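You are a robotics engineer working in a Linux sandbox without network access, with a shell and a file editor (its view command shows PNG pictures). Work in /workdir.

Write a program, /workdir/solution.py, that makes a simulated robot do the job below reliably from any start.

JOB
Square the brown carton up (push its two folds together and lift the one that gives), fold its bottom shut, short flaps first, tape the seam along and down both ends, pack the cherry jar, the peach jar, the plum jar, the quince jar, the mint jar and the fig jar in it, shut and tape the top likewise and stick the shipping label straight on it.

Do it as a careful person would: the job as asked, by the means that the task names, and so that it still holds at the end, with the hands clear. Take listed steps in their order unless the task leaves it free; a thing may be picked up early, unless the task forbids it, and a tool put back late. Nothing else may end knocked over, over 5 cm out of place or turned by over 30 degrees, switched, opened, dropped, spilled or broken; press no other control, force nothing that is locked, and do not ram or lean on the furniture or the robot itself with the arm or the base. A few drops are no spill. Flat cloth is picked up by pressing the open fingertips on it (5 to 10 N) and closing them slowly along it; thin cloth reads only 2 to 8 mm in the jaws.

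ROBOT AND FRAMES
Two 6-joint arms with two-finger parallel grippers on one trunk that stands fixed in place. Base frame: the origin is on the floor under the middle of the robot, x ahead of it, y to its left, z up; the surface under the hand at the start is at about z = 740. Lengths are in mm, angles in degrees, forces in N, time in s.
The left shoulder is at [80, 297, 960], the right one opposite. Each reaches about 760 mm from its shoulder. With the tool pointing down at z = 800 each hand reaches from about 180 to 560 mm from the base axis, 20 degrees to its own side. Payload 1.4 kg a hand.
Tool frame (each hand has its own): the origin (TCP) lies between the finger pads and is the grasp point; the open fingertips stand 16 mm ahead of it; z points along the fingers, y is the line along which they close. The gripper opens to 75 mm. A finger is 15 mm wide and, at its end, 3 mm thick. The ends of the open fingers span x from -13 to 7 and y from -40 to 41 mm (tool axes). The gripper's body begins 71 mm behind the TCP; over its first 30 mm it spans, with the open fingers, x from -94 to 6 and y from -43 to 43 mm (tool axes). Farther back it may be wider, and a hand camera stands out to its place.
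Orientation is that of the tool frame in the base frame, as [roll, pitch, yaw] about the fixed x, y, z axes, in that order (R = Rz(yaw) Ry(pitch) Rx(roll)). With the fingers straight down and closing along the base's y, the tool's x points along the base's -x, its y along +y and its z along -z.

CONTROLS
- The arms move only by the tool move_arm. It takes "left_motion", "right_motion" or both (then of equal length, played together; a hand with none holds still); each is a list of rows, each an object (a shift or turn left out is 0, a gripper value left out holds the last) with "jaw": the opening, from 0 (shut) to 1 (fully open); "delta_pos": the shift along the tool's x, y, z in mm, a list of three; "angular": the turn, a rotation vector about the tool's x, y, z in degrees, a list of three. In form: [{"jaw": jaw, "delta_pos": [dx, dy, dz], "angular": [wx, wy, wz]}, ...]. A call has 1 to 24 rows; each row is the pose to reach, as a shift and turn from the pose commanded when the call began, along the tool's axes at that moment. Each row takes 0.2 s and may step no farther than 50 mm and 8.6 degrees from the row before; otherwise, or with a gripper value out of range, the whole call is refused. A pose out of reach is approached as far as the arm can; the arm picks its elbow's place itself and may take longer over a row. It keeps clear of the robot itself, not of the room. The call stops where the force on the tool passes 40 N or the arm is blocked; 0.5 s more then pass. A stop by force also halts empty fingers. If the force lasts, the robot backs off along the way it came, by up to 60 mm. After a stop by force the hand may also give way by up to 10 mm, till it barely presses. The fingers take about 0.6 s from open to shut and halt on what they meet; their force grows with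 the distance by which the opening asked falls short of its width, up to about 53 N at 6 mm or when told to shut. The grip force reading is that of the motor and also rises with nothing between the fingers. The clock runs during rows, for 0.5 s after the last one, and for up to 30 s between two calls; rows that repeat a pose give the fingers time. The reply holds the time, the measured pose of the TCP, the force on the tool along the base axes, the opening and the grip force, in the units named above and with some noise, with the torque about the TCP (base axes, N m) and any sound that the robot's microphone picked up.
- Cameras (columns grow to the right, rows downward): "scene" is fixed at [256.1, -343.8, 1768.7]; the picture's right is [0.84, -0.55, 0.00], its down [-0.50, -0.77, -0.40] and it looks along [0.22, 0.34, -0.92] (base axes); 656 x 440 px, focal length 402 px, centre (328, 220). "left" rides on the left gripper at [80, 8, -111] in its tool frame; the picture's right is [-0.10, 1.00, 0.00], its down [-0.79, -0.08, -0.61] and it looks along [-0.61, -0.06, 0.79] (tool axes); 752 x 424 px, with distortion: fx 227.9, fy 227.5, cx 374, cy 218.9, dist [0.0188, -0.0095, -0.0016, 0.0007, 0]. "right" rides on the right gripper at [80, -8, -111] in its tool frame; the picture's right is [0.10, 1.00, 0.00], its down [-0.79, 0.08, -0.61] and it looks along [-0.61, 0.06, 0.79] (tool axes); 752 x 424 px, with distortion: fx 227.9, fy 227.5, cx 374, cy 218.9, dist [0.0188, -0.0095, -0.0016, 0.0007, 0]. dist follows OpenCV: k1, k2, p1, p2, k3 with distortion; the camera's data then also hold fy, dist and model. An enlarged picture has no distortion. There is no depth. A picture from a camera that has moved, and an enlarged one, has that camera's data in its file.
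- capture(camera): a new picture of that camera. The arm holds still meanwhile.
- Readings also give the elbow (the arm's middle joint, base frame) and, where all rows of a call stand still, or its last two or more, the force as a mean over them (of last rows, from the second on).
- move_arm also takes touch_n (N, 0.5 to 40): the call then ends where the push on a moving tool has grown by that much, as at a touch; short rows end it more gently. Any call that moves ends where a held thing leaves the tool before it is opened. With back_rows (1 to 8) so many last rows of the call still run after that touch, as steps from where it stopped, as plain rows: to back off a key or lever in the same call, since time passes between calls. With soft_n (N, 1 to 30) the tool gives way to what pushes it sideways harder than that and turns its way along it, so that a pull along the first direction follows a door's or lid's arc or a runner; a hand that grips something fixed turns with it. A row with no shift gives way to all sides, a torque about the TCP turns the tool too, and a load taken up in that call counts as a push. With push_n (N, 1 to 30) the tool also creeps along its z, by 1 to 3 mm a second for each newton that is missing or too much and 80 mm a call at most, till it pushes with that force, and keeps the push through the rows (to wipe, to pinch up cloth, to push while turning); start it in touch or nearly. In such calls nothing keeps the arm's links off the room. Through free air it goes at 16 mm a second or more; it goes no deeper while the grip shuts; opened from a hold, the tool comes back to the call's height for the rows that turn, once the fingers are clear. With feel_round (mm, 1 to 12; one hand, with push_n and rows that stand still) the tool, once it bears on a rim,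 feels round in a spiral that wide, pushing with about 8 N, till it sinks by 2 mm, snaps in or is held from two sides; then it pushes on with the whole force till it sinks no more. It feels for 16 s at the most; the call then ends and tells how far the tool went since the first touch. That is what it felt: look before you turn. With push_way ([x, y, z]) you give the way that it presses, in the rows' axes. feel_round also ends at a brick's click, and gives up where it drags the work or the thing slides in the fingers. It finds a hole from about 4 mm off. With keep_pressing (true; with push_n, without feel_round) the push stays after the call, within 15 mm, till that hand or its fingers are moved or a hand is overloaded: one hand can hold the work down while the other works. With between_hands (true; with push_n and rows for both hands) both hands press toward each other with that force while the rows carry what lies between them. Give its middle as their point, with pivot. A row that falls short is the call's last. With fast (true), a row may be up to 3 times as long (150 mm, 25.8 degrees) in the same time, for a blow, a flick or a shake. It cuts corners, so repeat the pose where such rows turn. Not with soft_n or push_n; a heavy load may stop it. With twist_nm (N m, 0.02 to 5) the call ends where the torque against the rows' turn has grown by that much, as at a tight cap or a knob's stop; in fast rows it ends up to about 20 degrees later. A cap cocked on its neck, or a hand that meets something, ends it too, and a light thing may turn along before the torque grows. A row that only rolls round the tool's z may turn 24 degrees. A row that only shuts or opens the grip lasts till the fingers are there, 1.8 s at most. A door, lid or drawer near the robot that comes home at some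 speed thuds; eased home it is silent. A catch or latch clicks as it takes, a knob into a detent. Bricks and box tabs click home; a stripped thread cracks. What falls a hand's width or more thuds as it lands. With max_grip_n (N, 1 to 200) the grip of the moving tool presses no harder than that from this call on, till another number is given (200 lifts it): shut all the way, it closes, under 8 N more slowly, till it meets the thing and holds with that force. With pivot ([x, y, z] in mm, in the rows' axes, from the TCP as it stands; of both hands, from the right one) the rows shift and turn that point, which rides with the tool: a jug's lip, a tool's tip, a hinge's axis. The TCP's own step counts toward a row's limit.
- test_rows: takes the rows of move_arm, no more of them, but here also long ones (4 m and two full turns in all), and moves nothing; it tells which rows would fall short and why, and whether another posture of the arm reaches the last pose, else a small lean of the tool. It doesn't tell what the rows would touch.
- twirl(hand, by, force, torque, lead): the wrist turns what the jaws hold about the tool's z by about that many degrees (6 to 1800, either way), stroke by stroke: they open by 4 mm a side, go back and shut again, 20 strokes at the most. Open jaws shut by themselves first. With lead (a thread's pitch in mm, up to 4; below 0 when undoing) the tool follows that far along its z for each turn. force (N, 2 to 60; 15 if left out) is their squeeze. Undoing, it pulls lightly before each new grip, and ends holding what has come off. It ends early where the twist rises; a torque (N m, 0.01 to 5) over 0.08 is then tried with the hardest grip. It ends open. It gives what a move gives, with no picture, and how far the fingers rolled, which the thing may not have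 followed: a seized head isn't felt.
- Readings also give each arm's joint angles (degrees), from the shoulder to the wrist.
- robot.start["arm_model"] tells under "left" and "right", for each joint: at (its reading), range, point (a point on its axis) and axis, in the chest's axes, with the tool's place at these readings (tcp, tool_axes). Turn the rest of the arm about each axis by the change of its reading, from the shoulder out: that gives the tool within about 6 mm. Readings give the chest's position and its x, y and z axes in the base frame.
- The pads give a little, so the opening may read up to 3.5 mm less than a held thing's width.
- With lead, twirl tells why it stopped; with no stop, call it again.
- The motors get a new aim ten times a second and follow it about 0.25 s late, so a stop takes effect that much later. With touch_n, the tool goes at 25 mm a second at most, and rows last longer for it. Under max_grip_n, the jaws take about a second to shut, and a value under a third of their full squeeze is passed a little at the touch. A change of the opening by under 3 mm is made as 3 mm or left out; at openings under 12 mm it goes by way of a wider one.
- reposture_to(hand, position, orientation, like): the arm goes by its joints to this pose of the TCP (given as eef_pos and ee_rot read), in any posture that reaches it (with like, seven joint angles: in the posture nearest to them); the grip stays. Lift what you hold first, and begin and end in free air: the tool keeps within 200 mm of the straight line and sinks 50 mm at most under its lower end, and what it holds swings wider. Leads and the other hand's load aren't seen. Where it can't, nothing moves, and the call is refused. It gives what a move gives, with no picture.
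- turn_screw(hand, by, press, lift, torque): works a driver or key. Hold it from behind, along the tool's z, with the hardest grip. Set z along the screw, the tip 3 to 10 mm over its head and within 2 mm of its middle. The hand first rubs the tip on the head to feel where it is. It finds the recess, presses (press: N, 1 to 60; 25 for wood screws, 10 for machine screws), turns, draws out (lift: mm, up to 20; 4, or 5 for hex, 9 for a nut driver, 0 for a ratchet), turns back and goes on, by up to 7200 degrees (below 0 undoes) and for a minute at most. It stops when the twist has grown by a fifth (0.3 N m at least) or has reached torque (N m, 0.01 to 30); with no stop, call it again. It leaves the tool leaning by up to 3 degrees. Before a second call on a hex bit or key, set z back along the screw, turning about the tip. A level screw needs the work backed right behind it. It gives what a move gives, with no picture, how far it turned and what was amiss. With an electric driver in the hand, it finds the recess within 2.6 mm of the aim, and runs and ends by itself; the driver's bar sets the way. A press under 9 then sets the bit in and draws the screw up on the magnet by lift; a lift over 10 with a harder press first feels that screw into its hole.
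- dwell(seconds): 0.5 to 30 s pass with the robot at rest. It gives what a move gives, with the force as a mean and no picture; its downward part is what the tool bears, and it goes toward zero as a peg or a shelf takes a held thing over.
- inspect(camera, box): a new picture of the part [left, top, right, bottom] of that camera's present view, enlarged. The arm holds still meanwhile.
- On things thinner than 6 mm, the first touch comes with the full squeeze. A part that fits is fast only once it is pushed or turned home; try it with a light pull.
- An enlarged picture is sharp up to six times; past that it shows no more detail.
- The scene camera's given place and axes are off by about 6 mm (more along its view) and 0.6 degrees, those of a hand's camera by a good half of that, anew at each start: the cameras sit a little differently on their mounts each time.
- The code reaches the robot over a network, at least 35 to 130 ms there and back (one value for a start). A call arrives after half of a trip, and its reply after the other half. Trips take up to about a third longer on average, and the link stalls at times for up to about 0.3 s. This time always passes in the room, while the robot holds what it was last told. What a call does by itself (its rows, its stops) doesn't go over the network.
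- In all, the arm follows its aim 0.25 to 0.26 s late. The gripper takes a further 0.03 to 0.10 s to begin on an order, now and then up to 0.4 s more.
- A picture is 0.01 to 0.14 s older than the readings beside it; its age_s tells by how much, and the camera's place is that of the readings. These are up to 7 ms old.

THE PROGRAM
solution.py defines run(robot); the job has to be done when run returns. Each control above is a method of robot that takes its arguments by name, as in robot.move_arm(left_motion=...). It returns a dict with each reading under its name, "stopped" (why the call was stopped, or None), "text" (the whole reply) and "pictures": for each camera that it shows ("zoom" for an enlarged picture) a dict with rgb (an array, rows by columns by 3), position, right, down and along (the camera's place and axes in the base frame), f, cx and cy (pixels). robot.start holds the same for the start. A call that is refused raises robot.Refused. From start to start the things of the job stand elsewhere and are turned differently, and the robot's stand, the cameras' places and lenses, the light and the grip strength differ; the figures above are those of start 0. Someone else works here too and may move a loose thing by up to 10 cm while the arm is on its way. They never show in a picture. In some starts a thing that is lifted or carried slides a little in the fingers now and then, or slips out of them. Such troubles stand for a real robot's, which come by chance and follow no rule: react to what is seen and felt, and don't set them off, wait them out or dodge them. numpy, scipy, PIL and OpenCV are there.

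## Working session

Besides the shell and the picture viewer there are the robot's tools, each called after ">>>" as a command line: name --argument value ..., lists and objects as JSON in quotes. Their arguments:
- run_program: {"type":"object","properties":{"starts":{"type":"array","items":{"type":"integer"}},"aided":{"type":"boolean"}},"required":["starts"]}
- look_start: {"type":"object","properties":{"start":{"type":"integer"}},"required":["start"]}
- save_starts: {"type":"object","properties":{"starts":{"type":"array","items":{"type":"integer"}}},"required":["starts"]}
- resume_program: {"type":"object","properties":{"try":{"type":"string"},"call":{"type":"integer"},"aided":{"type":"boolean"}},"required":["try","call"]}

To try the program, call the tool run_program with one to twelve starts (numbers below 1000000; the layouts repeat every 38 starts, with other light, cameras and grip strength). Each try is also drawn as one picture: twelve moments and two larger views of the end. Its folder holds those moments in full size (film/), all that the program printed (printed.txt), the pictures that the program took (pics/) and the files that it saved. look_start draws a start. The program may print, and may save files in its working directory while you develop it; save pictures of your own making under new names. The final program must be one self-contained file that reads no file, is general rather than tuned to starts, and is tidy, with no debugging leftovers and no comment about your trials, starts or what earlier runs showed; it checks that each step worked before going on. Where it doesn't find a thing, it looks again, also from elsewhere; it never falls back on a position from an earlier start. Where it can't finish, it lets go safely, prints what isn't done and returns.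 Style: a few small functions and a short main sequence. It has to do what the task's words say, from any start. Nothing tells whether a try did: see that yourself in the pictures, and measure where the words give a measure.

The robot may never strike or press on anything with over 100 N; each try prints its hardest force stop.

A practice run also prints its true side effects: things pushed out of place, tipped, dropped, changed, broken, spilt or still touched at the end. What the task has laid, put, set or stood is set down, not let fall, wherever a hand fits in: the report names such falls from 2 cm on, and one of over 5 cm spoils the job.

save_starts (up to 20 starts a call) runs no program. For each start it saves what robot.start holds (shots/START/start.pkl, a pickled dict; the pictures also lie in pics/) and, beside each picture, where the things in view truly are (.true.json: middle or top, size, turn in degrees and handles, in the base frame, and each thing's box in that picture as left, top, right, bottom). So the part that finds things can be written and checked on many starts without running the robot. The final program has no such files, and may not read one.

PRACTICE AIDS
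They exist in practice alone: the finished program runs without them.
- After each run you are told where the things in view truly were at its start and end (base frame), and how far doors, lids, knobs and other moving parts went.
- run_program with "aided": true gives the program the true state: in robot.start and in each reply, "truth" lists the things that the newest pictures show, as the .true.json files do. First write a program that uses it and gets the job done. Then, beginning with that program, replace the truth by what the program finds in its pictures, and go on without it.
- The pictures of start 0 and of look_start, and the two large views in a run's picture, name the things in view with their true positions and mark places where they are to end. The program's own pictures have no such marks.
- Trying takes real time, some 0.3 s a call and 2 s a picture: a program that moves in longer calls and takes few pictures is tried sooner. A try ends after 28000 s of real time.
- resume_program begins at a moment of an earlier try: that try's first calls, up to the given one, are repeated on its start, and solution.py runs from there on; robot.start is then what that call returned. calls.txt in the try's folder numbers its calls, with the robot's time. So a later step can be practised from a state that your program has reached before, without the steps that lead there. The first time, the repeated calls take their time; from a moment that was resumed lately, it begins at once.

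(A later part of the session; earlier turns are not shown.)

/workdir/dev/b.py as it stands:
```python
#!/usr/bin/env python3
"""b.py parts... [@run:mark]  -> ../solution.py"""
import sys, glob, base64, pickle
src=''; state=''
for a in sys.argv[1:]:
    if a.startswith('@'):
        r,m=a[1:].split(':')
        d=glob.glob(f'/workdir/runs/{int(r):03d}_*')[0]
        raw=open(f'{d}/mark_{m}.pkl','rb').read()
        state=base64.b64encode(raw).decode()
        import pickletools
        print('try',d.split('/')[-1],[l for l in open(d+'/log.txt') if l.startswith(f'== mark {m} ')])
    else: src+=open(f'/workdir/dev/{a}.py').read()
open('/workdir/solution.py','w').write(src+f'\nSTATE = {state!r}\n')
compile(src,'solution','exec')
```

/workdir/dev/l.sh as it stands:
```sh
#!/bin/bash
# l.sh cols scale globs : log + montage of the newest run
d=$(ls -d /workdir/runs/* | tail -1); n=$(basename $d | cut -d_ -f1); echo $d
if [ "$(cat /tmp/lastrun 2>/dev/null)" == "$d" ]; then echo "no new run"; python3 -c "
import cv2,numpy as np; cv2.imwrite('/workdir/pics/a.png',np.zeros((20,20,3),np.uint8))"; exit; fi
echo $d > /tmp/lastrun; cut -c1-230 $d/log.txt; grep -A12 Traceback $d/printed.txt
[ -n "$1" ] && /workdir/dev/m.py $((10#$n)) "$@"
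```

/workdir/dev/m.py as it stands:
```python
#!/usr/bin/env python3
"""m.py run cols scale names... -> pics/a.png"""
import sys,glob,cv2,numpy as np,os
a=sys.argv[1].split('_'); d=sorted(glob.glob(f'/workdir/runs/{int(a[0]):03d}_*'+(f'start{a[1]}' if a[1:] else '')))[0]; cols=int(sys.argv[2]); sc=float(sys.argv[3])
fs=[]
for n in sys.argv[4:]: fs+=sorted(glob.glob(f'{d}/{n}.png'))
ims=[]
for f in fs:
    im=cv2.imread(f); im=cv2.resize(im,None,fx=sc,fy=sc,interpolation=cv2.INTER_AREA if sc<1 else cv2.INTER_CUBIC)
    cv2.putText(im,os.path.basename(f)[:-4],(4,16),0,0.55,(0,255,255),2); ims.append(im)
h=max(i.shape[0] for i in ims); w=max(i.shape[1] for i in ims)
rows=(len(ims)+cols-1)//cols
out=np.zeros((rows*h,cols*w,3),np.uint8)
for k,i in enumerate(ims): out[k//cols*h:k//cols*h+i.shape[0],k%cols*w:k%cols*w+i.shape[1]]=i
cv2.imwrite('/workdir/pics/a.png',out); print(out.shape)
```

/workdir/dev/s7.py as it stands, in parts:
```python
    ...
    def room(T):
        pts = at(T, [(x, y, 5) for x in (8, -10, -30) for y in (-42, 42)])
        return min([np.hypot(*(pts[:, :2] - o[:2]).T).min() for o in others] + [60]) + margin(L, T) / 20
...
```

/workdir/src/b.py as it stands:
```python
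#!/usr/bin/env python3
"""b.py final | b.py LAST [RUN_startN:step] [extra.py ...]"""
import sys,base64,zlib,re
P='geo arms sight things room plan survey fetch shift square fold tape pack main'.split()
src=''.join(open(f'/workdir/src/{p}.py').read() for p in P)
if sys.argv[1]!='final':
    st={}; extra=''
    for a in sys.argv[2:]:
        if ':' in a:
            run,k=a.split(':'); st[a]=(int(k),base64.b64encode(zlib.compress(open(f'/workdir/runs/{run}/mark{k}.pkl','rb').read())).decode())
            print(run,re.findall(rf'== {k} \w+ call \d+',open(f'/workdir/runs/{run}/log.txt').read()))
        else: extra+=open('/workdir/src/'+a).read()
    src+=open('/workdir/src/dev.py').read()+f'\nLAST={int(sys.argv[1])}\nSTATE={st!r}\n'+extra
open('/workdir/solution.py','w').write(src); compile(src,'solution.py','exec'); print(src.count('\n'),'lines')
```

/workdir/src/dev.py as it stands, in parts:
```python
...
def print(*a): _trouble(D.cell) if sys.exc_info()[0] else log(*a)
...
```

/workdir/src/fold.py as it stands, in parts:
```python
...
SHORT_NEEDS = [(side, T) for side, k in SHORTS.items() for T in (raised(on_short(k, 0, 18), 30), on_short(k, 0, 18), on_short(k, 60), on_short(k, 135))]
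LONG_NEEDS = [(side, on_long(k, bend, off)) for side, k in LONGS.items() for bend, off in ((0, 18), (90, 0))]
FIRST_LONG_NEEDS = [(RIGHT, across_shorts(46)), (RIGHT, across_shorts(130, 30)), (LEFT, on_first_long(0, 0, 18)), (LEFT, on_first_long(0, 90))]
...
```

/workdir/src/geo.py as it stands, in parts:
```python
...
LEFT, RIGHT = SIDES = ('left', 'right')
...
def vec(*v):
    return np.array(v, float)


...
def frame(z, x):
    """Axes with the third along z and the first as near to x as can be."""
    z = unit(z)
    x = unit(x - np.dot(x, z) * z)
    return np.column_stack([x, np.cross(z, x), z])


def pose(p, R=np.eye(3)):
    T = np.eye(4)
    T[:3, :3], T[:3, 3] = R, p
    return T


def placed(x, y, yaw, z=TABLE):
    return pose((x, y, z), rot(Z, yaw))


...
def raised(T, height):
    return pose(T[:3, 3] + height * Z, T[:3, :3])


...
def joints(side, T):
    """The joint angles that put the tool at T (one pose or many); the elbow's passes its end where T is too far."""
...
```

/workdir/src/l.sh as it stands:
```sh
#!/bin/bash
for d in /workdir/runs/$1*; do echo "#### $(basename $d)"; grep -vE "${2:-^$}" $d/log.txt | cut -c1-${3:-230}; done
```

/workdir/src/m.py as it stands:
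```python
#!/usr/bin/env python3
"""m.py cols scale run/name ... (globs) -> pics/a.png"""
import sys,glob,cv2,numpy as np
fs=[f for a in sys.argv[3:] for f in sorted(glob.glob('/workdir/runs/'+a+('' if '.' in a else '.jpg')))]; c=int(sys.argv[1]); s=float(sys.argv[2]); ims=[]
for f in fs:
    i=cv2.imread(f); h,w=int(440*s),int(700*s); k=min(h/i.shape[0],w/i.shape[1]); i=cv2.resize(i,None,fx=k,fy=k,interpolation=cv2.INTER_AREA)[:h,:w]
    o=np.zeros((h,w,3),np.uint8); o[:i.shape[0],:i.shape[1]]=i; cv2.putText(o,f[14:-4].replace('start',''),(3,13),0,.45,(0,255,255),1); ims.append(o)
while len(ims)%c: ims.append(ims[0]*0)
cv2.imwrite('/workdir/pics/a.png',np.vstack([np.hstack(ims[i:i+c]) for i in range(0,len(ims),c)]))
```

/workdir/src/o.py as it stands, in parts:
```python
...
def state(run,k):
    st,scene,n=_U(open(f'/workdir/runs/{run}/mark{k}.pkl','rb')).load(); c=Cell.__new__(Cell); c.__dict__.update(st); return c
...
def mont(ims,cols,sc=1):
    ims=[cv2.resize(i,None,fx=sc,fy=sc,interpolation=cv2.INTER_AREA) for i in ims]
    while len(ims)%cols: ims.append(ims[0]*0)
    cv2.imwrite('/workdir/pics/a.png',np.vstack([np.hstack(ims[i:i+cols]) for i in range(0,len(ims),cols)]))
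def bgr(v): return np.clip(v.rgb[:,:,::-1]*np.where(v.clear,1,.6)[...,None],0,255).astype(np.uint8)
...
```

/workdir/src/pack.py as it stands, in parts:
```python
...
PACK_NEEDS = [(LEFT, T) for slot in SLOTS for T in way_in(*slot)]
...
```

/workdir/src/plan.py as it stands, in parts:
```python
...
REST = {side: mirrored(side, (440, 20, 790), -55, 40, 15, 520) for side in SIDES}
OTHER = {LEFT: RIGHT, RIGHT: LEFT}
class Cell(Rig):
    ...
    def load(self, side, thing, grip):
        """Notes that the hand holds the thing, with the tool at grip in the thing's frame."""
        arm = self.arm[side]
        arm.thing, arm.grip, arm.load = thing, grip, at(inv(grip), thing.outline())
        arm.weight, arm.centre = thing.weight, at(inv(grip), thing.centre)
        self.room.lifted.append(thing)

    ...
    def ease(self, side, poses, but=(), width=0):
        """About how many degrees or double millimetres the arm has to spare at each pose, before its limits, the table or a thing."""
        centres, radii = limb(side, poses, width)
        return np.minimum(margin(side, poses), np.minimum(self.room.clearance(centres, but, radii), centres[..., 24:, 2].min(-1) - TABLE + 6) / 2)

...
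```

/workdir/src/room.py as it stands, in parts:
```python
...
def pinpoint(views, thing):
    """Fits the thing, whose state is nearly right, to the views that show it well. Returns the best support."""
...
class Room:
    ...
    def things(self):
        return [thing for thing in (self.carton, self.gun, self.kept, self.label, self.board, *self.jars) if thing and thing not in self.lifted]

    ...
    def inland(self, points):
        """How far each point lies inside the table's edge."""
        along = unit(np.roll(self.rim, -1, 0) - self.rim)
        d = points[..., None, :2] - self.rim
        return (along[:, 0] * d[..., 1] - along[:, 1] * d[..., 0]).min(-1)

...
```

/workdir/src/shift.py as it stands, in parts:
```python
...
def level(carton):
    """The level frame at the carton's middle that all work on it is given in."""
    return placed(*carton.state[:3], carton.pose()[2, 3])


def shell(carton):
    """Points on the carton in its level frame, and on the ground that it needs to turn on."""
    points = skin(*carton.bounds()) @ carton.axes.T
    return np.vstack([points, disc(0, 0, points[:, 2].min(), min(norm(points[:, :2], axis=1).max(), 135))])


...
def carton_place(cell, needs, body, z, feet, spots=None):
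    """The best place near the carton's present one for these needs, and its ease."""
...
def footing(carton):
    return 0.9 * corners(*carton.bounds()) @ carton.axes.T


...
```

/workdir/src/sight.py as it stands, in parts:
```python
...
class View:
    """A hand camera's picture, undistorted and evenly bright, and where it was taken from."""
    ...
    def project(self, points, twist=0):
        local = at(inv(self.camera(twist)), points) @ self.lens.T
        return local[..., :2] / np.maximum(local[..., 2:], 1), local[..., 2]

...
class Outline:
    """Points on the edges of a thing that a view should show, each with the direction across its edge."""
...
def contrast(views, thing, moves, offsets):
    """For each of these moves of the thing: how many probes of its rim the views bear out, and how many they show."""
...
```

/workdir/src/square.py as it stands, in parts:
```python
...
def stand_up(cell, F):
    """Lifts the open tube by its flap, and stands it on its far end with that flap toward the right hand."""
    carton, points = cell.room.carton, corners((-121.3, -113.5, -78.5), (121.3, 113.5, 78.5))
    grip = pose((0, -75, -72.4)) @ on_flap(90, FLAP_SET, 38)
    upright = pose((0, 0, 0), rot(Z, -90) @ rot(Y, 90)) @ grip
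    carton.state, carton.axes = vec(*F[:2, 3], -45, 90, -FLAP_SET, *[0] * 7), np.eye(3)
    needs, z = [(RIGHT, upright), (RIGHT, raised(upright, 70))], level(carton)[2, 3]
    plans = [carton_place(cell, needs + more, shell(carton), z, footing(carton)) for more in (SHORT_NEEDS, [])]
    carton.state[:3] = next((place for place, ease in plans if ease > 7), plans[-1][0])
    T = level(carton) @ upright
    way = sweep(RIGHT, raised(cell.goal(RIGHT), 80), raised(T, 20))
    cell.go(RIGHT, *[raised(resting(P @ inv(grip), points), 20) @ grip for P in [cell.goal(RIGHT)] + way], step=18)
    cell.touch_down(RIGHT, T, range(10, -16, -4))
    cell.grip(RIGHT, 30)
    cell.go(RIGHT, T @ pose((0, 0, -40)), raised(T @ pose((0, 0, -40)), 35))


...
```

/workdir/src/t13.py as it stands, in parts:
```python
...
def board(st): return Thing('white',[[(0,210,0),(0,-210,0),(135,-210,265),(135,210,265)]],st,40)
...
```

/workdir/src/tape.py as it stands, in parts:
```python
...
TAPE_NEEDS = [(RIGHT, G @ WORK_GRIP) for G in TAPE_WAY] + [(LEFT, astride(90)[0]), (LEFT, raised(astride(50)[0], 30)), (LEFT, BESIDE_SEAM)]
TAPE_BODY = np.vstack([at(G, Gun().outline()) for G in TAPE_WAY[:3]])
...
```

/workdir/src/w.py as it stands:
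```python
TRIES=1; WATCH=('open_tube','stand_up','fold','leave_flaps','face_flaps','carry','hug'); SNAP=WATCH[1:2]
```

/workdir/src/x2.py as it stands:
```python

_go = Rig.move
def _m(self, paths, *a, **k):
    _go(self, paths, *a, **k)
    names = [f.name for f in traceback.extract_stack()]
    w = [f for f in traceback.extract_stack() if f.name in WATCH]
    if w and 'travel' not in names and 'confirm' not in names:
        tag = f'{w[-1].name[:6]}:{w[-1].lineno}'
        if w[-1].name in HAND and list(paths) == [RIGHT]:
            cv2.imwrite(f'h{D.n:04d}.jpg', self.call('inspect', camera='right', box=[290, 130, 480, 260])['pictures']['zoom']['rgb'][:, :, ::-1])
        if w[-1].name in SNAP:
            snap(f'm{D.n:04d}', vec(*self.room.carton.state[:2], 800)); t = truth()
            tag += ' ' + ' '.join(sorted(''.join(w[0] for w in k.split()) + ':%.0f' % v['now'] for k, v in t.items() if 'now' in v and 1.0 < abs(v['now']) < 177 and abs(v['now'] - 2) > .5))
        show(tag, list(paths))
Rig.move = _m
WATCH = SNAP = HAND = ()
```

```bash
cd /workdir/src; cat > t.py <<'E'
from o import *
for run in ('068_start9','062_start0','062_start26','062_start20','062_start32'):
    cell=state(run,3); c=cell.room.carton
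    c.state,c.axes=vec(450,0,-45,90,-20,*[0]*7),np.eye(3); z=level(c)[2,3]
    print(run,cell.room.board.state.round(),round(400-cell.room.inland(vec(400,0,0))))
    for n,needs,body in (('short',SHORT_NEEDS,shell(c)),('long',LONG_NEEDS,shell(c)),('tape',TAPE_NEEDS,np.vstack([TAPE_BODY,shell(c)])),('long+tape',LONG_NEEDS+TAPE_NEEDS,np.vstack([TAPE_BODY,shell(c)]))):
        p,e=carton_place(cell,needs,body,z,footing(c)); print('  ',n,p,round(e),[int(cell.ease(s,placed(*p,z)@T,[c])) for s,T in needs])
    c.state=vec(450,0,-45,90,0,0,0,0,90,90,90,90); z=level(c)[2,3]
    for n,needs,body in (('pack',PACK_NEEDS,shell(c)),('short',SHORT_NEEDS+FIRST_LONG_NEEDS,shell(c)),('tape',TAPE_NEEDS,np.vstack([TAPE_BODY,shell(c)])),('long+tape',LONG_NEEDS+TAPE_NEEDS,np.vstack([TAPE_BODY,shell(c)]))):
        p,e=carton_place(cell,needs,body,z,footing(c)); print('  top',n,p,round(e),[int(cell.ease(s,placed(*p,z)@T,[c])) for s,T in needs])
E
python3 t.py
```

```text
068_start9 [743.  15.  -1.] 292
   short [435.   0. -90.] 17 [17, 23, 32, 35, 17, 23, 32, 35]
   long [480.    0.  -37.5] 23 [23, 39, 30, 34]
   tape [465.  -20.  -37.5] 13 [13, 34, 24, 47, 33, 20, 22, 38, 30, 19, 12]
   long+tape [465.  -20.  -37.5] 13 [26, 41, 25, 34, 13, 34, 24, 47, 33, 20, 22, 38, 30, 19, 12]
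  top pack [450. 140. -30.] 17 [20, 21, 21, 21, 19, 20, 16, 21, 20, 20, 20, 20, 20, 30, 36, 35, 26, 20, 16, 21, 24, 25, 34, 36]
  top short [ 405.  -100.   -82.5] 15 [50, 53, 45, 39, 14, 15, 30, 37, 15, 20, 24, 29]
  top tape [450.   0. -45.] 6 [39, 50, 44, 41, 21, 16, 6, 29, 43, 37, 18]
  top long+tape [450.   0. -45.] 6 [31, 45, 19, 21, 39, 50, 44, 41, 21, 16, 6, 29, 43, 37, 18]
062_start0 [702. -47.   4.] 250
   short [420.   0. -90.] 19 [18, 25, 34, 37, 18, 25, 34, 37]
   long [450.   0. -45.] 20 [21, 39, 19, 21]
   tape [450.  -20.  -37.5] 17 [18, 37, 28, 43, 33, 19, 17, 39, 33, 22, 17]
   long+tape [450.  -20.  -37.5] 17 [30, 44, 22, 33, 18, 37, 28, 43, 33, 19, 17, 39, 33, 22, 17]
  top pack [420.  100.  -37.5] 18 [20, 20, 20, 20, 18, 19, 18, 20, 19, 20, 20, 20, 21, 32, 36, 36, 26, 21, 18, 23, 25, 26, 36, 37]
  top short [375. -60. -75.] 15 [44, 44, 51, 52, 14, 14, 29, 36, 16, 20, 15, 15]
  top tape [450.   0. -45.] 6 [39, 50, 44, 41, 21, 16, 6, 29, 43, 37, 18]
  top long+tape [450.   0. -45.] 6 [31, 45, 19, 21, 39, 50, 44, 41, 21, 16, 6, 29, 43, 37, 18]
062_start26 [681. 122.  -3.] 201
   short [420.   0. -90.] 19 [18, 25, 34, 37, 18, 25, 34, 37]
   long [450.   0. -45.] 20 [21, 39, 19, 21]
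   tape [450.  -20.  -37.5] 17 [18, 37, 28, 43, 33, 19, 17, 39, 33, 22, 17]
   long+tape [450.  -20.  -37.5] 17 [30, 44, 22, 33, 18, 37, 28, 43, 33, 19, 17, 39, 33, 22, 17]
  top pack [390.  60. -45.] 18 [19, 19, 19, 20, 18, 19, 19, 19, 19, 19, 19, 19, 22, 32, 37, 37, 27, 22, 18, 23, 25, 27, 36, 37]
  top short [375. -60. -75.] 15 [44, 44, 51, 52, 14, 14, 29, 36, 16, 20, 15, 15]
  top tape [450.   0. -45.] 6 [39, 50, 44, 41, 21, 16, 6, 29, 43, 37, 18]
  top long+tape [450.   0. -45.] 6 [31, 45, 19, 21, 39, 50, 44, 41, 21, 16, 6, 29, 43, 37, 18]
062_start20 [572. -36.  -0.] 150
   short [390.   0. -90.] 21 [21, 28, 38, 41, 21, 28, 38, 41]
   long [390. -80. -45.] 20 [33, 43, 19, 20]
   tape [420.   0. -45.] 8 [32, 48, 38, 38, 33, 19, 8, 31, 40, 26, 11]
   long+tape [420.   0. -45.] 8 [27, 46, 14, 17, 32, 48, 38, 38, 33, 19, 8, 31, 40, 26, 11]
  top pack [390.  60. -45.] 18 [19, 19, 19, 20, 18, 19, 19, 19, 19, 19, 19, 19, 22, 32, 37, 37, 27, 22, 18, 23, 25, 27, 36, 37]
  top short [375. -60. -75.] 15 [44, 44, 51, 52, 14, 14, 29, 36, 16, 20, 15, 15]
  top tape [420.    0.  -52.5] 6 [49, 55, 53, 30, 13, 9, 6, 29, 48, 41, 14]
  top long+tape [420.  -60.  -52.5] 6 [27, 42, 8, 13, 50, 53, 55, 30, 13, 9, 6, 29, 39, 33, 10]Traceback (most recent call last):
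  File "/workdir/src/t.py", line 3, in <module>
    cell=state(run,3); c=cell.room.carton
  File "/workdir/src/o.py", line 9, in state
    st,scene,n=_U(open(f'/workdir/runs/{run}/mark{k}.pkl','rb')).load(); c=Cell.__new__(Cell); c.__dict__.update(st); return c
                  ~~~~^^^^^^^^^^^^^^^^^^^^^^^^^^^^^^^^^^^^^^^^^
FileNotFoundError: [Errno 2] No such file or directory: '/workdir/runs/062_start32/mark3.pkl'
```

```bash
cd /workdir/src; ./e <<'E'
sub('square.py','''    needs, z = [(RIGHT, upright), (RIGHT, raised(upright, 70))], level(carton)[2, 3]
    plans = [carton_place(cell, needs + more, shell(carton), z, footing(carton)) for more in (SHORT_NEEDS, [])]
    carton.state[:3] = next((place for place, ease in plans if ease > 7), plans[-1][0])
''','''    carton.state[:3], _ = carton_place(cell, [(RIGHT, upright), (RIGHT, raised(upright, 70))], shell(carton), level(carton)[2, 3], footing(carton))
''')
open('w.py','w').write("TRIES=1; WATCH=('stand_up','fold','leave_flaps','face_flaps','carry','hug'); SNAP=WATCH[:1]\n")
E
./b.py 5 062_start9:3 x2.py w.py
```

```text
062_start9 ['== 3 square_up call 106']
1876 lines
```

>>> resume_program --try "062_start9" --call 106 --aided true

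```text
start 9: the program ran to its end; ended at 471 s after 128 calls; force stops 0; side effects: none; picture: runs/069_start9/film.png
truly, at the start (base frame, mm): brown carton middle [508.0, 115.0, 742.0], turned -87.0 degrees; cherry jar middle [434.0, 298.0, 770.0], turned 159.0 degrees; brown carton inside top [468.0, 113.0, 818.0], turned -87.0 degrees; peach jar middle [330.0, 244.0, 770.0], turned -130.0 degrees; plum jar middle [525.0, 525.0, 770.0], turned -178.0 degrees; quince jar middle [695.0, 195.0, 770.0], turned 15.0 degrees; mint jar middle [350.0, 395.0, 770.0], turned -92.0 degrees; fig jar middle [594.0, 511.0, 770.0], turned -88.0 degrees; shipping label middle [552.0, -402.0, 815.0], turned -97.0 degrees; brown carton back bottom flap middle [433.0, -39.0, 751.0], turned to 0.0 degrees (shut 90.0, open 0.0); brown carton right bottom flap middle [439.0, -74.0, 744.0], turned to -0.0 degrees (shut 90.0, open 0.0); brown carton front bottom flap middle [424.0, 110.0, 742.0], turned to 0.0 degrees (shut 90.0, open 0.0); brown carton left bottom flap middle [426.0, 146.0, 748.0], turned to 0.0 degrees (shut 90.0, open 0.0); brown carton back wall middle [516.0, -35.0, 751.0], turned to 178.0 degrees (shut 90.0, open 0.0); brown carton left wall middle [506.0, 150.0, 748.0], turned to 2.0 degrees (shut 90.0, open 0.0); brown carton back top flap middle [600.0, -30.0, 751.0], turned to 0.0 degrees (shut 90.0, open 0.0)
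truly, at the end (base frame, mm): brown carton middle [498.0, 14.0, 861.0], turned 140.0 degrees; cherry jar middle [425.0, 338.0, 770.0], turned -133.0 degrees; peach jar middle [470.0, 398.0, 770.0], turned -29.0 degrees; plum jar middle [350.0, 504.0, 770.0], turned 100.0 degrees; quince jar middle [407.0, 552.0, 770.0], turned 137.0 degrees; mint jar middle [350.0, 395.0, 770.0], turned -92.0 degrees; fig jar middle [457.0, 472.0, 770.0], turned -39.0 degrees; shipping label middle [552.0, -402.0, 815.0], turned -97.0 degrees; brown carton back bottom flap middle [418.0, -80.0, 930.0], turned to 53.0 degrees (shut 90.0, open 0.0); brown carton back wall middle [398.0, -103.0, 861.0], turned to 90.2 degrees (shut 90.0, open 0.0); brown carton right wall middle [363.0, 28.0, 861.0], turned to 89.8 degrees (shut 90.0, open 0.0); brown carton right bottom flap middle [392.0, 3.0, 905.0], turned to 87.2 degrees (shut 90.0, open 0.0); brown carton left bottom flap middle [504.0, -92.0, 905.0], turned to 87.2 degrees (shut 90.0, open 0.0); brown carton front bottom flap middle [478.0, -9.0, 930.0], turned to 53.0 degrees (shut 90.0, open 0.0); brown carton back top flap middle [398.0, -103.0, 778.0], turned to -0.9 degrees (shut 90.0, open 0.0); brown carton left wall middle [533.0, -117.0, 861.0], turned to 89.8 degrees (shut 90.0, open 0.0)
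truly, parts that move: brown carton back bottom flap turns from 90 (shut) to 0 (open) degrees: 0 at the start, -42.3 to 90.3 on the way, 53 at the end; brown carton right bottom flap turns from 90 (shut) to 0 (open) degrees: -0 at the start, -0.1 to 137.6 on the way, 87.2 at the end; brown carton front bottom flap turns from 90 (shut) to 0 (open) degrees: 0 at the start, -0.1 to 90.3 on the way, 53 at the end; brown carton left bottom flap turns from 90 (shut) to 0 (open) degrees: 0 at the start, 0 to 140.4 on the way, 87.2 at the end; brown carton back wall turns from 90 (shut) to 0 (open) degrees: 178 at the start, 45 to 178 on the way, 90.2 at the end; brown carton left wall turns from 90 (shut) to 0 (open) degrees: 2 at the start, 2 to 135 on the way, 89.8 at the end; brown carton back top flap turns from 90 (shut) to 0 (open) degrees: 0 at the start, -0.9 to 1.2 on the way, -0.9 at the end; brown carton left top flap turns from 90 (shut) to 0 (open) degrees: 0 at the start, -1.2 to 0 on the way, -1.1 at the end
```

```bash
cd /workdir/src; ./l.sh 069
```

```text
#### 069_start9
== 3 square_up call 106 t 0
 at [512 44 3] ease 18
 [151] stand_:1414 bbf:-21 bw:88 lbf:1 lw:92 rw:92 | r [440 -101 967] off [-4 3 0] P[2 1 -1] w2.4
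 [153] stand_:1415 bbf:-23 bw:89 lbf:1 lw:91 rw:91 | r [447 -97 965] off [3 7 8] P[3 1 -6] w2.4
 [155] stand_:1416 bbf:-21 bw:90 rw:90 | r [446 -99 960] off [1 4 4] P[1 0 -2] w29.7
 [157] stand_:1417 bbf:-21 bw:90 lw:90 rw:90 | r [426 -102 1019] off [1 -0 2] P[-1 -1 0] w29.7
 [161] s3 est [528 -45 -49 92 12 0 -1 2] true [528 -50 861] az -49 up -1.00 bbf:-21 btf:-1 bw:90 lbf:1 rbf:0 rtf:1 rw:90
== 4 fold_bottom_shorts call 161 t 337
 shift ['left'] to [420 0] -90 ease 11
 [165] carry:1213 | l [475 -105 946] off [-0 -4 6] P[1 -1 -1] w39.9
 [166] carry:1214 | l [483 -104 949] off [8 -3 9] P[-1 -0 -1] w2.4
 [167] carry:1215 | l [355 -19 950] off [11 -11 10] P[-1 0 -3] w2.4
 [168] carry:1216 | l [356 -15 950] off [2 4 0] P[0 -2 0] w2.4
 [169] carry:1217 | l [359 -20 953] off [4 -1 3] P[-0 -0 1] w29.7
 [170] carry:1218 | l [359 -20 1022] off [4 -1 2] P[-2 2 1] w29.7
 at [427 -26 -90] ease 15
 [178] face_f:1465 | l [430 101 952] off [2 0 0] P[1 -0 -2] w0.0 | r [426 -146 952] off [-1 2 -0] P[1 0 -2] w0.0
 [179] fold:1474 | l [429 93 952] off [1 3 -1] P[1 -3 -1] w0.0 | r [427 -143 952] off [1 -1 -1] P[1 2 -2] w0.0
 [180] fold:1474 | l [430 86 950] off [2 7 -2] P[1 -6 -4] w0.0 | r [426 -138 948] off [-0 -7 -4] P[1 4 -1] w0.0
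 [181] fold:1474 | l [429 74 946] off [1 5 -3] P[1 -7 -4] w0.0 | r [426 -128 945] off [-0 -7 -4] P[1 6 -3] w0.0
 [182] fold:1474 | l [428 65 940] off [1 6 -4] P[1 -6 -4] w0.0 | r [427 -118 939] off [1 -6 -5] P[1 6 -4] w0.0
 [183] fold:1474 | l [429 58 934] off [1 7 -5] P[1 -6 -6] w0.0 | r [427 -111 933] off [0 -7 -6] P[1 6 -6] w0.0
 [184] fold:1474 | l [428 53 925] off [0 9 -7] P[1 -5 -6] w0.0 | r [427 -106 926] off [0 -10 -6] P[1 6 -7] w0.0
 [185] fold:1474 | l [428 50 916] off [0 11 -8] P[1 -5 -8] w0.0 | r [427 -104 917] off [0 -12 -6] P[1 6 -8] w0.0
 [186] fold:1474 | l [428 48 909] off [0 12 -6] P[1 -5 -8] w0.0 | r [427 -100 908] off [0 -12 -7] P[1 4 -6] w0.0
 [187] fold:1474 | l [427 44 901] off [-0 10 -5] P[1 -3 -6] w0.0 | r [429 -87 904] off [2 -1 -2] P[0 0 -4] w0.0
 [188] fold:1474 | l [430 35 899] off [3 1 2] P[-0 0 -5] w0.0 | r [429 -81 898] off [3 4 1] P[1 -2 -4] w0.0
 [189] fold:1474 | l [429 34 890] off [1 -1 1] P[-0 2 -4] w0.0 | r [431 -86 888] off [4 2 -0] P[-0 -3 -2] w0.0
 [190] fold:1474 | l [427 36 882] off [-0 -2 1] P[0 2 -5] w0.0 | r [424 -90 879] off [-3 0 -2] P[-0 -4 -1] w0.0
 [191] fold:1474 | l [427 45 873] off [-1 1 0] P[0 3 -5] w0.0 | r [423 -95 873] off [-4 1 -0] P[0 -3 -2] w0.0
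 [193] leave_:1484 | l [429 52 953] off [1 -2 0] P[-1 1 3] w0.0 | r [426 -106 954] off [-0 0 1] P[-1 -0 2] w0.0
 [194] leave_:1486 | l [432 52 1004] off [4 -2 1] P[-2 0 -0] w0.0 | r [429 -107 1004] off [3 -1 1] P[-1 0 0] w0.0
 [199] s4 est [428 -26 -91 89 12 84 -3 83] true [426 -30 861] az -91 up -1.00 bbf:-12 bw:92 fbf:0 lbf:85 lw:88 rbf:83 rw:88
== 5 fold_bottom_longs call 199 t 406
 shift ['left'] to [450 -40] -38 ease 17
 [203] carry:1213 | l [349 -32 940] off [-2 1 0] P[1 -4 -4] w39.9
 [204] carry:1214 | l [352 -36 942] off [2 -3 2] P[-0 -2 -3] w2.4
 [205] carry:1215 | l [412 -104 941] off [3 2 1] P[2 -2 -4] w2.4
 [206] carry:1216 | l [415 -104 942] off [3 -1 2] P[1 0 -1] w2.4
 [207] carry:1217 | l [415 -102 941] off [3 1 1] P[1 -1 -3] w29.7
 [208] carry:1218 | l [417 -105 1014] off [4 -1 3] P[-2 2 0] w29.7
 at [451 -38 -38] ease 13
 [217] face_f:1465 | l [463 62 965] off [2 2 -2] P[1 -1 0] w0.0 | r [353 -81 965] off [-1 -3 -1] P[-1 -1 2] w0.0
 [218] fold:1474 | l [464 59 966] off [6 2 -2] P[-2 -3 0] w0.0 | r [358 -75 965] off [-3 -6 -3] P[2 2 -0] w0.0
 [219] fold:1474 | l [459 50 965] off [7 2 -2] P[-3 -5 -1] w0.0 | r [367 -67 965] off [-1 -6 -1] P[6 6 -2] w0.0
 [220] fold:1474 | l [452 41 962] off [6 1 -1] P[-4 -5 -2] w0.0 | r [374 -59 962] off [-1 -6 -1] P[8 7 -5] w0.0
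 [221] fold:1474 | l [445 33 956] off [6 1 -2] P[-4 -6 -4] w0.0 | r [379 -51 956] off [-1 -7 -3] P[7 7 -5] w0.0
 [222] fold:1474 | l [438 26 947] off [4 1 -5] P[-4 -4 -4] w0.0 | r [385 -44 947] off [-1 -7 -5] P[5 6 -5] w0.0
 [223] fold:1474 | l [434 20 938] off [4 1 -5] P[-3 -2 -4] w0.0 | r [388 -40 938] off [-2 -8 -6] P[4 5 -6] w0.0
 [224] fold:1474 | l [431 17 931] off [5 2 -4] P[-2 -3 -6] w0.0 | r [392 -36 927] off [-2 -9 -7] P[3 4 -7] w0.0
 [225] fold:1474 | l [430 16 921] off [6 4 -3] P[-1 -5 -7] w0.0 | r [394 -35 916] off [-2 -10 -8] P[3 3 -7] w0.0
 [226] fold:1474 | l [432 18 912] off [9 7 -1] P[-1 -9 -12] w0.0 | r [398 -28 915] off [2 -5 2] P[6 4 -14] w0.0
 [228] leave_:1484 | l [451 43 970] off [5 2 -0] P[-2 -0 -0] w0.0 | r [375 -57 971] off [2 -4 0] P[-2 -0 1] w0.0
 [229] leave_:1486 | l [451 40 1022] off [5 -1 2] P[-2 1 -1] w0.0 | r [375 -53 1024] off [1 -0 4] P[-3 -1 2] w0.0
 [234] s5 est [451 -43 -41 90 74 71 54 83] true [448 -45 861] az -40 up -1.00 bbf:53 btf:-1 bw:90 fbf:53 lbf:87 rbf:87 rw:90
== 6 end call 234 t 469
```

```bash
cd /workdir/src; cat sight.py; ls ../runs/069_start9/pics | grep png | tr '\n' ' '
```

```text
# ---------------------------------------------------------------- seeing

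JITTER = vec(1, 1, 1, 0.25, 0.25, 0.25)
# Finger and body of a hand as corners in tool axes; a finger's y counts from its pad.
FINGER = np.array([(x, y, z) for x, t, z in ((7, 3, 16), (-11, 3, 16), (9, 9, -12), (-45, 9, -20), (9, 24, -55), (-90, 24, -55)) for y in (0, t)], float)
PALM = np.vstack([grid((-94, 7), (-44, 44), (-62, -90)), grid((-75, -13), (-32, 32), (-190,))])
CAMERA = grid((62, 108), (-24, 24), (-105, -150))


def hand_parts(width):
    return [(FINGER + (0, width / 2, 0)) * (1, k, 1) for k in (1, -1)] + [PALM, CAMERA]


class View:
    """A hand camera's picture, undistorted and evenly bright, and where it was taken from."""

    def __init__(self, arm, other, picture):
        self.arm, self.faults, self.shake = arm, faults(arm.side, arm.angles), np.zeros(6)
        self.tool = nudged(arm.reading, self.faults[:, :6] @ arm.slack())
        axes = frame(picture['along'], picture['right'])
        self.mount = inv(arm.reading) @ pose(picture['position'], axes)
        self.lens = np.array([[picture['f'], 0, picture['cx']], [0, picture.get('fy', picture['f']), picture['cy']], [0, 0, 1]])
        maps = cv2.initUndistortRectifyMap(self.lens, picture.get('dist'), None, self.lens, picture['rgb'].shape[1::-1], cv2.CV_32F)
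        rgb = cv2.GaussianBlur(cv2.remap(picture['rgb'].astype('f4'), *maps, cv2.INTER_CUBIC, borderMode=cv2.BORDER_REPLICATE), (0, 0), 0.6)
        self.clear = self.unhidden(rgb.shape[:2], other)
        self.rgb = rgb * np.float32(105 / rgb.mean())
        self.tints = tints(*self.rgb.transpose(2, 0, 1))

    def unhidden(self, shape, other):
        """Which pixels neither the hand's own parts nor the other hand cover."""
        own = [at(self.camera() @ inv(self.mount), part) for part in hand_parts(self.arm.width)[:3]]
        hidden = np.zeros(shape, np.uint8)
        for part in own + [at(other.true(), part) for part in hand_parts(other.width)]:
            pixels, depth = self.project(part)
            if (depth > 20).sum() > 2:
                cv2.fillConvexPoly(hidden, cv2.convexHull(pixels[depth > 20].astype(np.int32)), 1)
        hidden[[0, -1]] = hidden[:, [0, -1]] = 1
        return cv2.dilate(hidden, np.ones((9, 9))) == 0

    def camera(self, twist=0):
        return nudged(self.tool, self.faults @ self.arm.fault + self.shake + twist) @ self.mount

    def project(self, points, twist=0):
        local = at(inv(self.camera(twist)), points) @ self.lens.T
        return local[..., :2] / np.maximum(local[..., 2:], 1), local[..., 2]

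    def sample(self, image, points):
        """The image's values at these points of the room, and whether each is in view."""
        pixels, depth = self.project(points)
        u, v = np.moveaxis(np.clip(pixels + 0.5, 0, np.array(self.clear.shape[::-1]) - 1).astype(int), -1, 0)
        return image[v, u], self.clear[v, u] & (depth > 20)


def tints(r, g, b):
    """For each colour a map from -1 (surely not) to 1 (surely so)."""
    total = r + g + b + 20
    warm, red = (r - b) / total, (r - g) / total
    scores = {'card': np.minimum((warm - 0.03) / 0.04, (0.2 - red) / 0.04), 'red': (red - 0.2) / 0.08,
              'white': (np.minimum(np.minimum(r, g), b) - 125) / 45, 'teal': np.minimum((-warm - 0.04) / 0.03, (-red - 0.045) / 0.025)}
    return {name: np.clip(score, -1, 1) for name, score in scores.items()}


def normals(faces):
    return unit(np.cross(faces[:, 1] - faces[:, 0], faces[:, 2] - faces[:, 1]))


def covering(faces, eye, points):
    """Where on the sight line from the eye (0) to each point (1) the nearest face lies; inf if there is none."""
    rays, corners, n = (points - eye).T, faces - eye, normals(faces)
    sides = np.cross(corners, np.roll(corners, -1, 1)) @ rays
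    share = (n * corners[:, 0]).sum(1)[:, None] / np.minimum(n @ rays, -1e-9)
    return np.where((sides <= 0).all(1), share, np.inf).min(0)


class Outline:
    """Points on the edges of a thing that a view should show, each with the direction across its edge."""

    def __init__(self, view, thing, state, spacing):
        faces, self.thing, self.eye = thing.faces(state), thing, view.camera()[:3, 3]
        n, ends = normals(faces), np.roll(faces, -1, 1)
        lengths = norm(ends - faces, axis=2)
        lit = ((self.eye - faces[:, 0]) * n).sum(1) > 0
        lit &= (lengths[:, :2].min(1) > 4) | (n[:, 2] > 0.5)
        counts = (np.round(lengths / spacing + 0.2) * lit[:, None]).astype(int).ravel()
        self.face, self.corner = np.divmod(np.repeat(np.arange(len(counts)), counts), faces.shape[1])
        self.share = np.concatenate([(np.arange(c) + 0.5) / max(c, 1) for c in counts])[:, None]
        self.faces, self.points = faces[lit], self.at(faces)
        self.across = unit(np.cross((ends - faces)[self.face, self.corner], n[self.face]))
        self.shown = self.cover(-0.3) > 0.985
        self.rim = np.isinf(self.cover(0.8))
        self.along = unit((ends - faces)[self.face, self.corner])

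    def at(self, faces):
        return (1 - self.share) * faces[self.face, self.corner] + self.share * np.roll(faces, -1, 1)[self.face, self.corner]

    def cover(self, offset):
        return covering(self.faces, self.eye, self.points + offset * self.across) if len(self.points) else np.zeros(0)

    def probes(self, offset):
        """Pairs of points just inside and just outside the thing's rim."""
        good = self.rim & np.isfinite(self.cover(-offset)) & np.isinf(self.cover(offset))
        return (self.points + np.multiply.outer((-offset, offset), self.across))[:, good]


def contrast(views, thing, moves, offsets):
    """For each of these moves of the thing: how many probes of its rim the views bear out, and how many they show."""
    borne = shown = np.zeros(len(moves))
    for view in views:
        outline = Outline(view, thing, thing.state, max(10, 2.5 * offsets[0]))
        probes = np.hstack([outline.probes(offset) for offset in offsets])
        (inner, seen), (outer, also) = [view.sample(view.tints[thing.colour], at(moves, p)) for p in probes]
        borne, shown = borne + (seen * also * (inner - outer) / 2).sum(1), shown + (seen * also).sum(1)
    return borne, shown


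def moves_about(centre, shifts, turns):
    moves = np.tile(np.eye(4), (len(turns), 1, 1))
    moves[:, :3, :3] = Rotation.from_rotvec(turns, degrees=True).as_matrix()
    moves[:, :3, 3] = centre - moves[:, :3, :3] @ centre + shifts
    return moves


def spread(bounds, steps):
    return grid(*[step * np.arange(-(bound // step), bound // step + 1) for bound, step in zip(bounds, steps)])


def search(views, thing, radius, swing, step):
    """The shift (x, y, yaw) within these bounds that lays the thing's rim best on the views."""
    size = np.ptp(thing.faces(thing.state).reshape(-1, 3), axis=0).max()
    steps = vec(step, step, np.degrees(2 * step / size))
    shifts = spread((radius, radius, swing), steps)
    borne, shown = contrast(views, thing, moves_about(vec(*thing.state[:2], 0), shifts * (1, 1, 0), shifts * Z), (step, 2.5 * step))
    return shifts[(borne - 0.15 * shown - 0.05 * norm(shifts / steps, axis=1)).argmax()]


def aim_error(view, thing):
    """The twist of the hand, about its camera, that lays the thing's rim best on the view."""
    camera = view.camera()
    turns = spread((11, 11, 8), (1.2, 1.2, 2)) @ camera[:3, :3].T
    moves = moves_about(camera[:3, 3], 0, turns)
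    borne, shown = contrast([view], thing, moves, (10, 25))
    return gap(view.tool, inv(moves[(borne - 0.15 * shown - 0.1 * norm(turns, axis=1)).argmax()]) @ view.tool)


def edges(view, outline, reach):
    """Finds the picture's edge within reach pixels of each point: which are in view, which were found, where, and their normals."""
    start, depth = view.project(outline.points)
    normal = unit(view.project(outline.points + 0.1 * outline.along)[0] - start + 1e-9) @ [[0, 1], [-1, 0]]
    steps = np.arange(-reach - 3, reach + 3.01, 0.25)
    u, v = np.moveaxis(start[:, None] + steps[:, None] * normal[:, None], -1, 0).astype('f4')
    profile, tint, clear = [cv2.remap(image, u, v, cv2.INTER_LINEAR) for image in (view.rgb, view.tints[outline.thing.colour], view.clear.astype('f4'))]
    if reach > 4:
        slope = -60 * gaussian_filter1d(tint, reach, axis=1, order=1) * reach * outline.rim[:, None]
    else:
        slope = 4 * norm(gaussian_filter1d(profile, 2, axis=1, order=1), axis=2) * (np.roll(tint, 10, 1) > -0.5)
    peaks = (slope >= np.roll(slope, 1, 1)) & (slope > np.roll(slope, -1, 1)) & (np.abs(steps) <= reach)
    best = (slope * peaks * np.exp(-(steps / reach) ** 2)).argmax(1)
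    seen = outline.shown & (depth > 30) & (clear[:, len(steps) // 2] > 0.9)
    return seen, seen & ((slope * peaks * clear)[np.arange(len(best)), best] > 9), start + steps[best, None] * normal, normal


def refine(view, thing, doubt, shake=0, reaches=(6, 4, 3, 2, 2)):
    """Fits the thing's state, and the arms' faults as far as doubt (the covariance of both) allows, to the view's edges.

    Returns the change of state and faults, its covariance, and the share of the rim that lies on an edge.
    """
    n, first = len(thing.state), 24 * SIDES.index(view.arm.side)
    prior, twisting = block_diag(doubt, np.diag(JITTER ** 2)), np.zeros((6, n + 54))
    twisting[:, n + first:n + first + 24], twisting[:, -6:] = view.faults, np.eye(6)
    x, after, support = np.r_[np.zeros(n + 48), shake + np.zeros(6)], prior, 0.0
    for reach in reaches:
        view.shake, state = twisting @ x, thing.state + x[:n]
        outline = Outline(view, thing, state, 7)
        if not outline.shown.any():
            break
        seen, found, target, normal = edges(view, outline, reach)

        def miss(points, twist=0):
            return ((target - view.project(points, twist)[0]) * normal).sum(1)[found]

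        error = miss(outline.points)
        J = np.array([error - miss(outline.points, d) for d in 0.01 * np.eye(6)]).T @ twisting / 0.01
        for k in np.flatnonzero(doubt.diagonal()[:n]):
            J[:, k] = (error - miss(outline.at(thing.faces(state + 0.01 * np.eye(n)[k])))) / 0.01
        dx = np.zeros_like(x)
        for scale in (reach, reach / 2, reach / 4):
            weight = np.where(outline.rim[found], 1.0, 0.3) / (1 + ((error - J @ dx) / scale) ** 2) / max(1, scale)
            after = np.linalg.solve(np.eye(len(x)) + prior @ (J.T * weight) @ J, prior)
            dx = after @ (J.T * weight) @ (error + J @ x) - x
        x = x + dx
        support = (outline.rim[found] & (np.abs(error - J @ dx) < 1.2)).sum() / max((seen & outline.rim).sum(), thing.fewest)
    view.shake = np.zeros(6)
    return x[:-6], after[:-6, :-6], support
136_left.png 137_right.png 182_zoom.png 184_zoom.png 187_zoom.png 189_zoom.png 191_left.png 192_right.png 193_zoom.png 195_left.png 196_right.png 205_left.png 206_right.png 210_left.png 211_right.png 232_left.png 233_right.png 234_zoom.png 236_left.png 237_right.png 246_left.png 247_right.png 251_left.png 252_right.png 270_left.png 271_right.png 272_zoom.png 
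```

```bash
cd /workdir/src; cat >> o.py <<'E'
def mkview(c,run,name):
    side=name.split('_')[1]; base=f'/workdir/runs/{run}/pics/{name}'
    p=json.load(open(base+'.json')); p['rgb']=cv2.imread(base+'.png')[:,:,::-1]; p={a:np.array(b) if isinstance(b,list) else b for a,b in p.items()}
    cam=lambda p: pose(p['position'],frame(vec(*p['along']),vec(*p['right'])))
    root=run if glob.glob(f'/workdir/runs/{run}/mark0.pkl') else max(r[14:-10] for r in glob.glob('/workdir/runs/*_'+run.split('_')[1]+'/mark0.pkl') if r[14:17]<=run[:3])
    first=json.load(open(f'/workdir/runs/{root}/pics/000_{side}.json')); c0=state(root,0)
    a=c.arm[side]; a.reading=a.told=cam(p)@inv(inv(c0.arm[side].reading)@cam(first)); a.angles=joints(side,a.reading); a.width=0
    o=c.arm[OTHER[side]]; o.reading=o.told=REST[o.side]; o.angles=joints(o.side,o.reading)
    return View(a,o,p)
def drawn(v,things,crop=None):
    im=bgr(v)
    for t in things:
        o=Outline(v,t,t.state,7); u,z=v.project(o.points)
        for j in np.flatnonzero(o.shown&(z>20)): cv2.circle(im,tuple(np.clip(u[j],-9,2000).round().astype(int).tolist()),0,(0,255,0) if o.rim[j] else (255,255,0),-1)
    if crop:
        u=np.clip(v.project(vec(*things[0].state[:2],850))[0].astype(int),crop,(752-crop,424-crop)); im=im[u[1]-crop:u[1]+crop,u[0]-crop:u[0]+crop]
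    return im
E
cat > t.py <<'E'
from o import *
ims=[]
for k,names,tr in ((4,('191_left','192_right'),(-21,0,0,1)),(6,('270_left','271_right'),(53,87,53,87))):
    c=state('069_start9',k); vs=[mkview(c,'069_start9',n) for n in names]; b=c.room.carton
    ims+=[drawn(v,[b],110) for v in vs]
    est=b.state.copy()
    for f in range(4):
        b.state[4:8]=tr; out=[]
        for bend in range(-28,95,8):
            b.state[4+f]=bend; bo,sh=contrast(vs,b,np.eye(4)[None],(4,8)); out.append(round(bo[0]-.3*sh[0]))
        print(f,out)
    b.state[4:8]=tr; ims+=[drawn(v,[b],110) for v in vs]
    print(pinpoint(vs,b),b.state)
mont(ims,4,1.6)
E
python3 t.py
```

```text
0 [142, 147, 146, 143, 145, 145, 146, 146, 144, 143, 143, 144, 144, 144, 144, 144]
1 [125, 126, 126, 147, 140, 126, 127, 129, 128, 128, 129, 129, 129, 128, 128, 128]
2 [132, 140, 130, 150, 141, 122, 125, 126, 124, 123, 122, 122, 112, 123, 124, 124]
3 [140, 141, 144, 145, 149, 148, 145, 140, 146, 146, 145, 145, 145, 145, 145, 144]
0.855 [525.8 -43.8 -49.1  92.2 -20.2   0.4  -0.5   4.9   0.    0.    0.    0. ]
0 [59, 71, 77, 84, 84, 84, 85, 91, 95, 107, 100, 107, 105, 109, 109, 106]
1 [57, 58, 64, 57, 51, 79, 84, 83, 78, 85, 94, 100, 105, 103, 100, 100]
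2 [62, 69, 48, 49, 56, 53, 46, 53, 59, 67, 98, 93, 83, 79, 73, 73]
3 [85, 87, 89, 89, 92, 100, 100, 100, 100, 101, 102, 100, 103, 103, 100, 100]
0.8253968253968254 [449.1 -40.3 -40.6  89.6  53.4  90.   54.5  88.9   0.    0.    0.    0. ]
```

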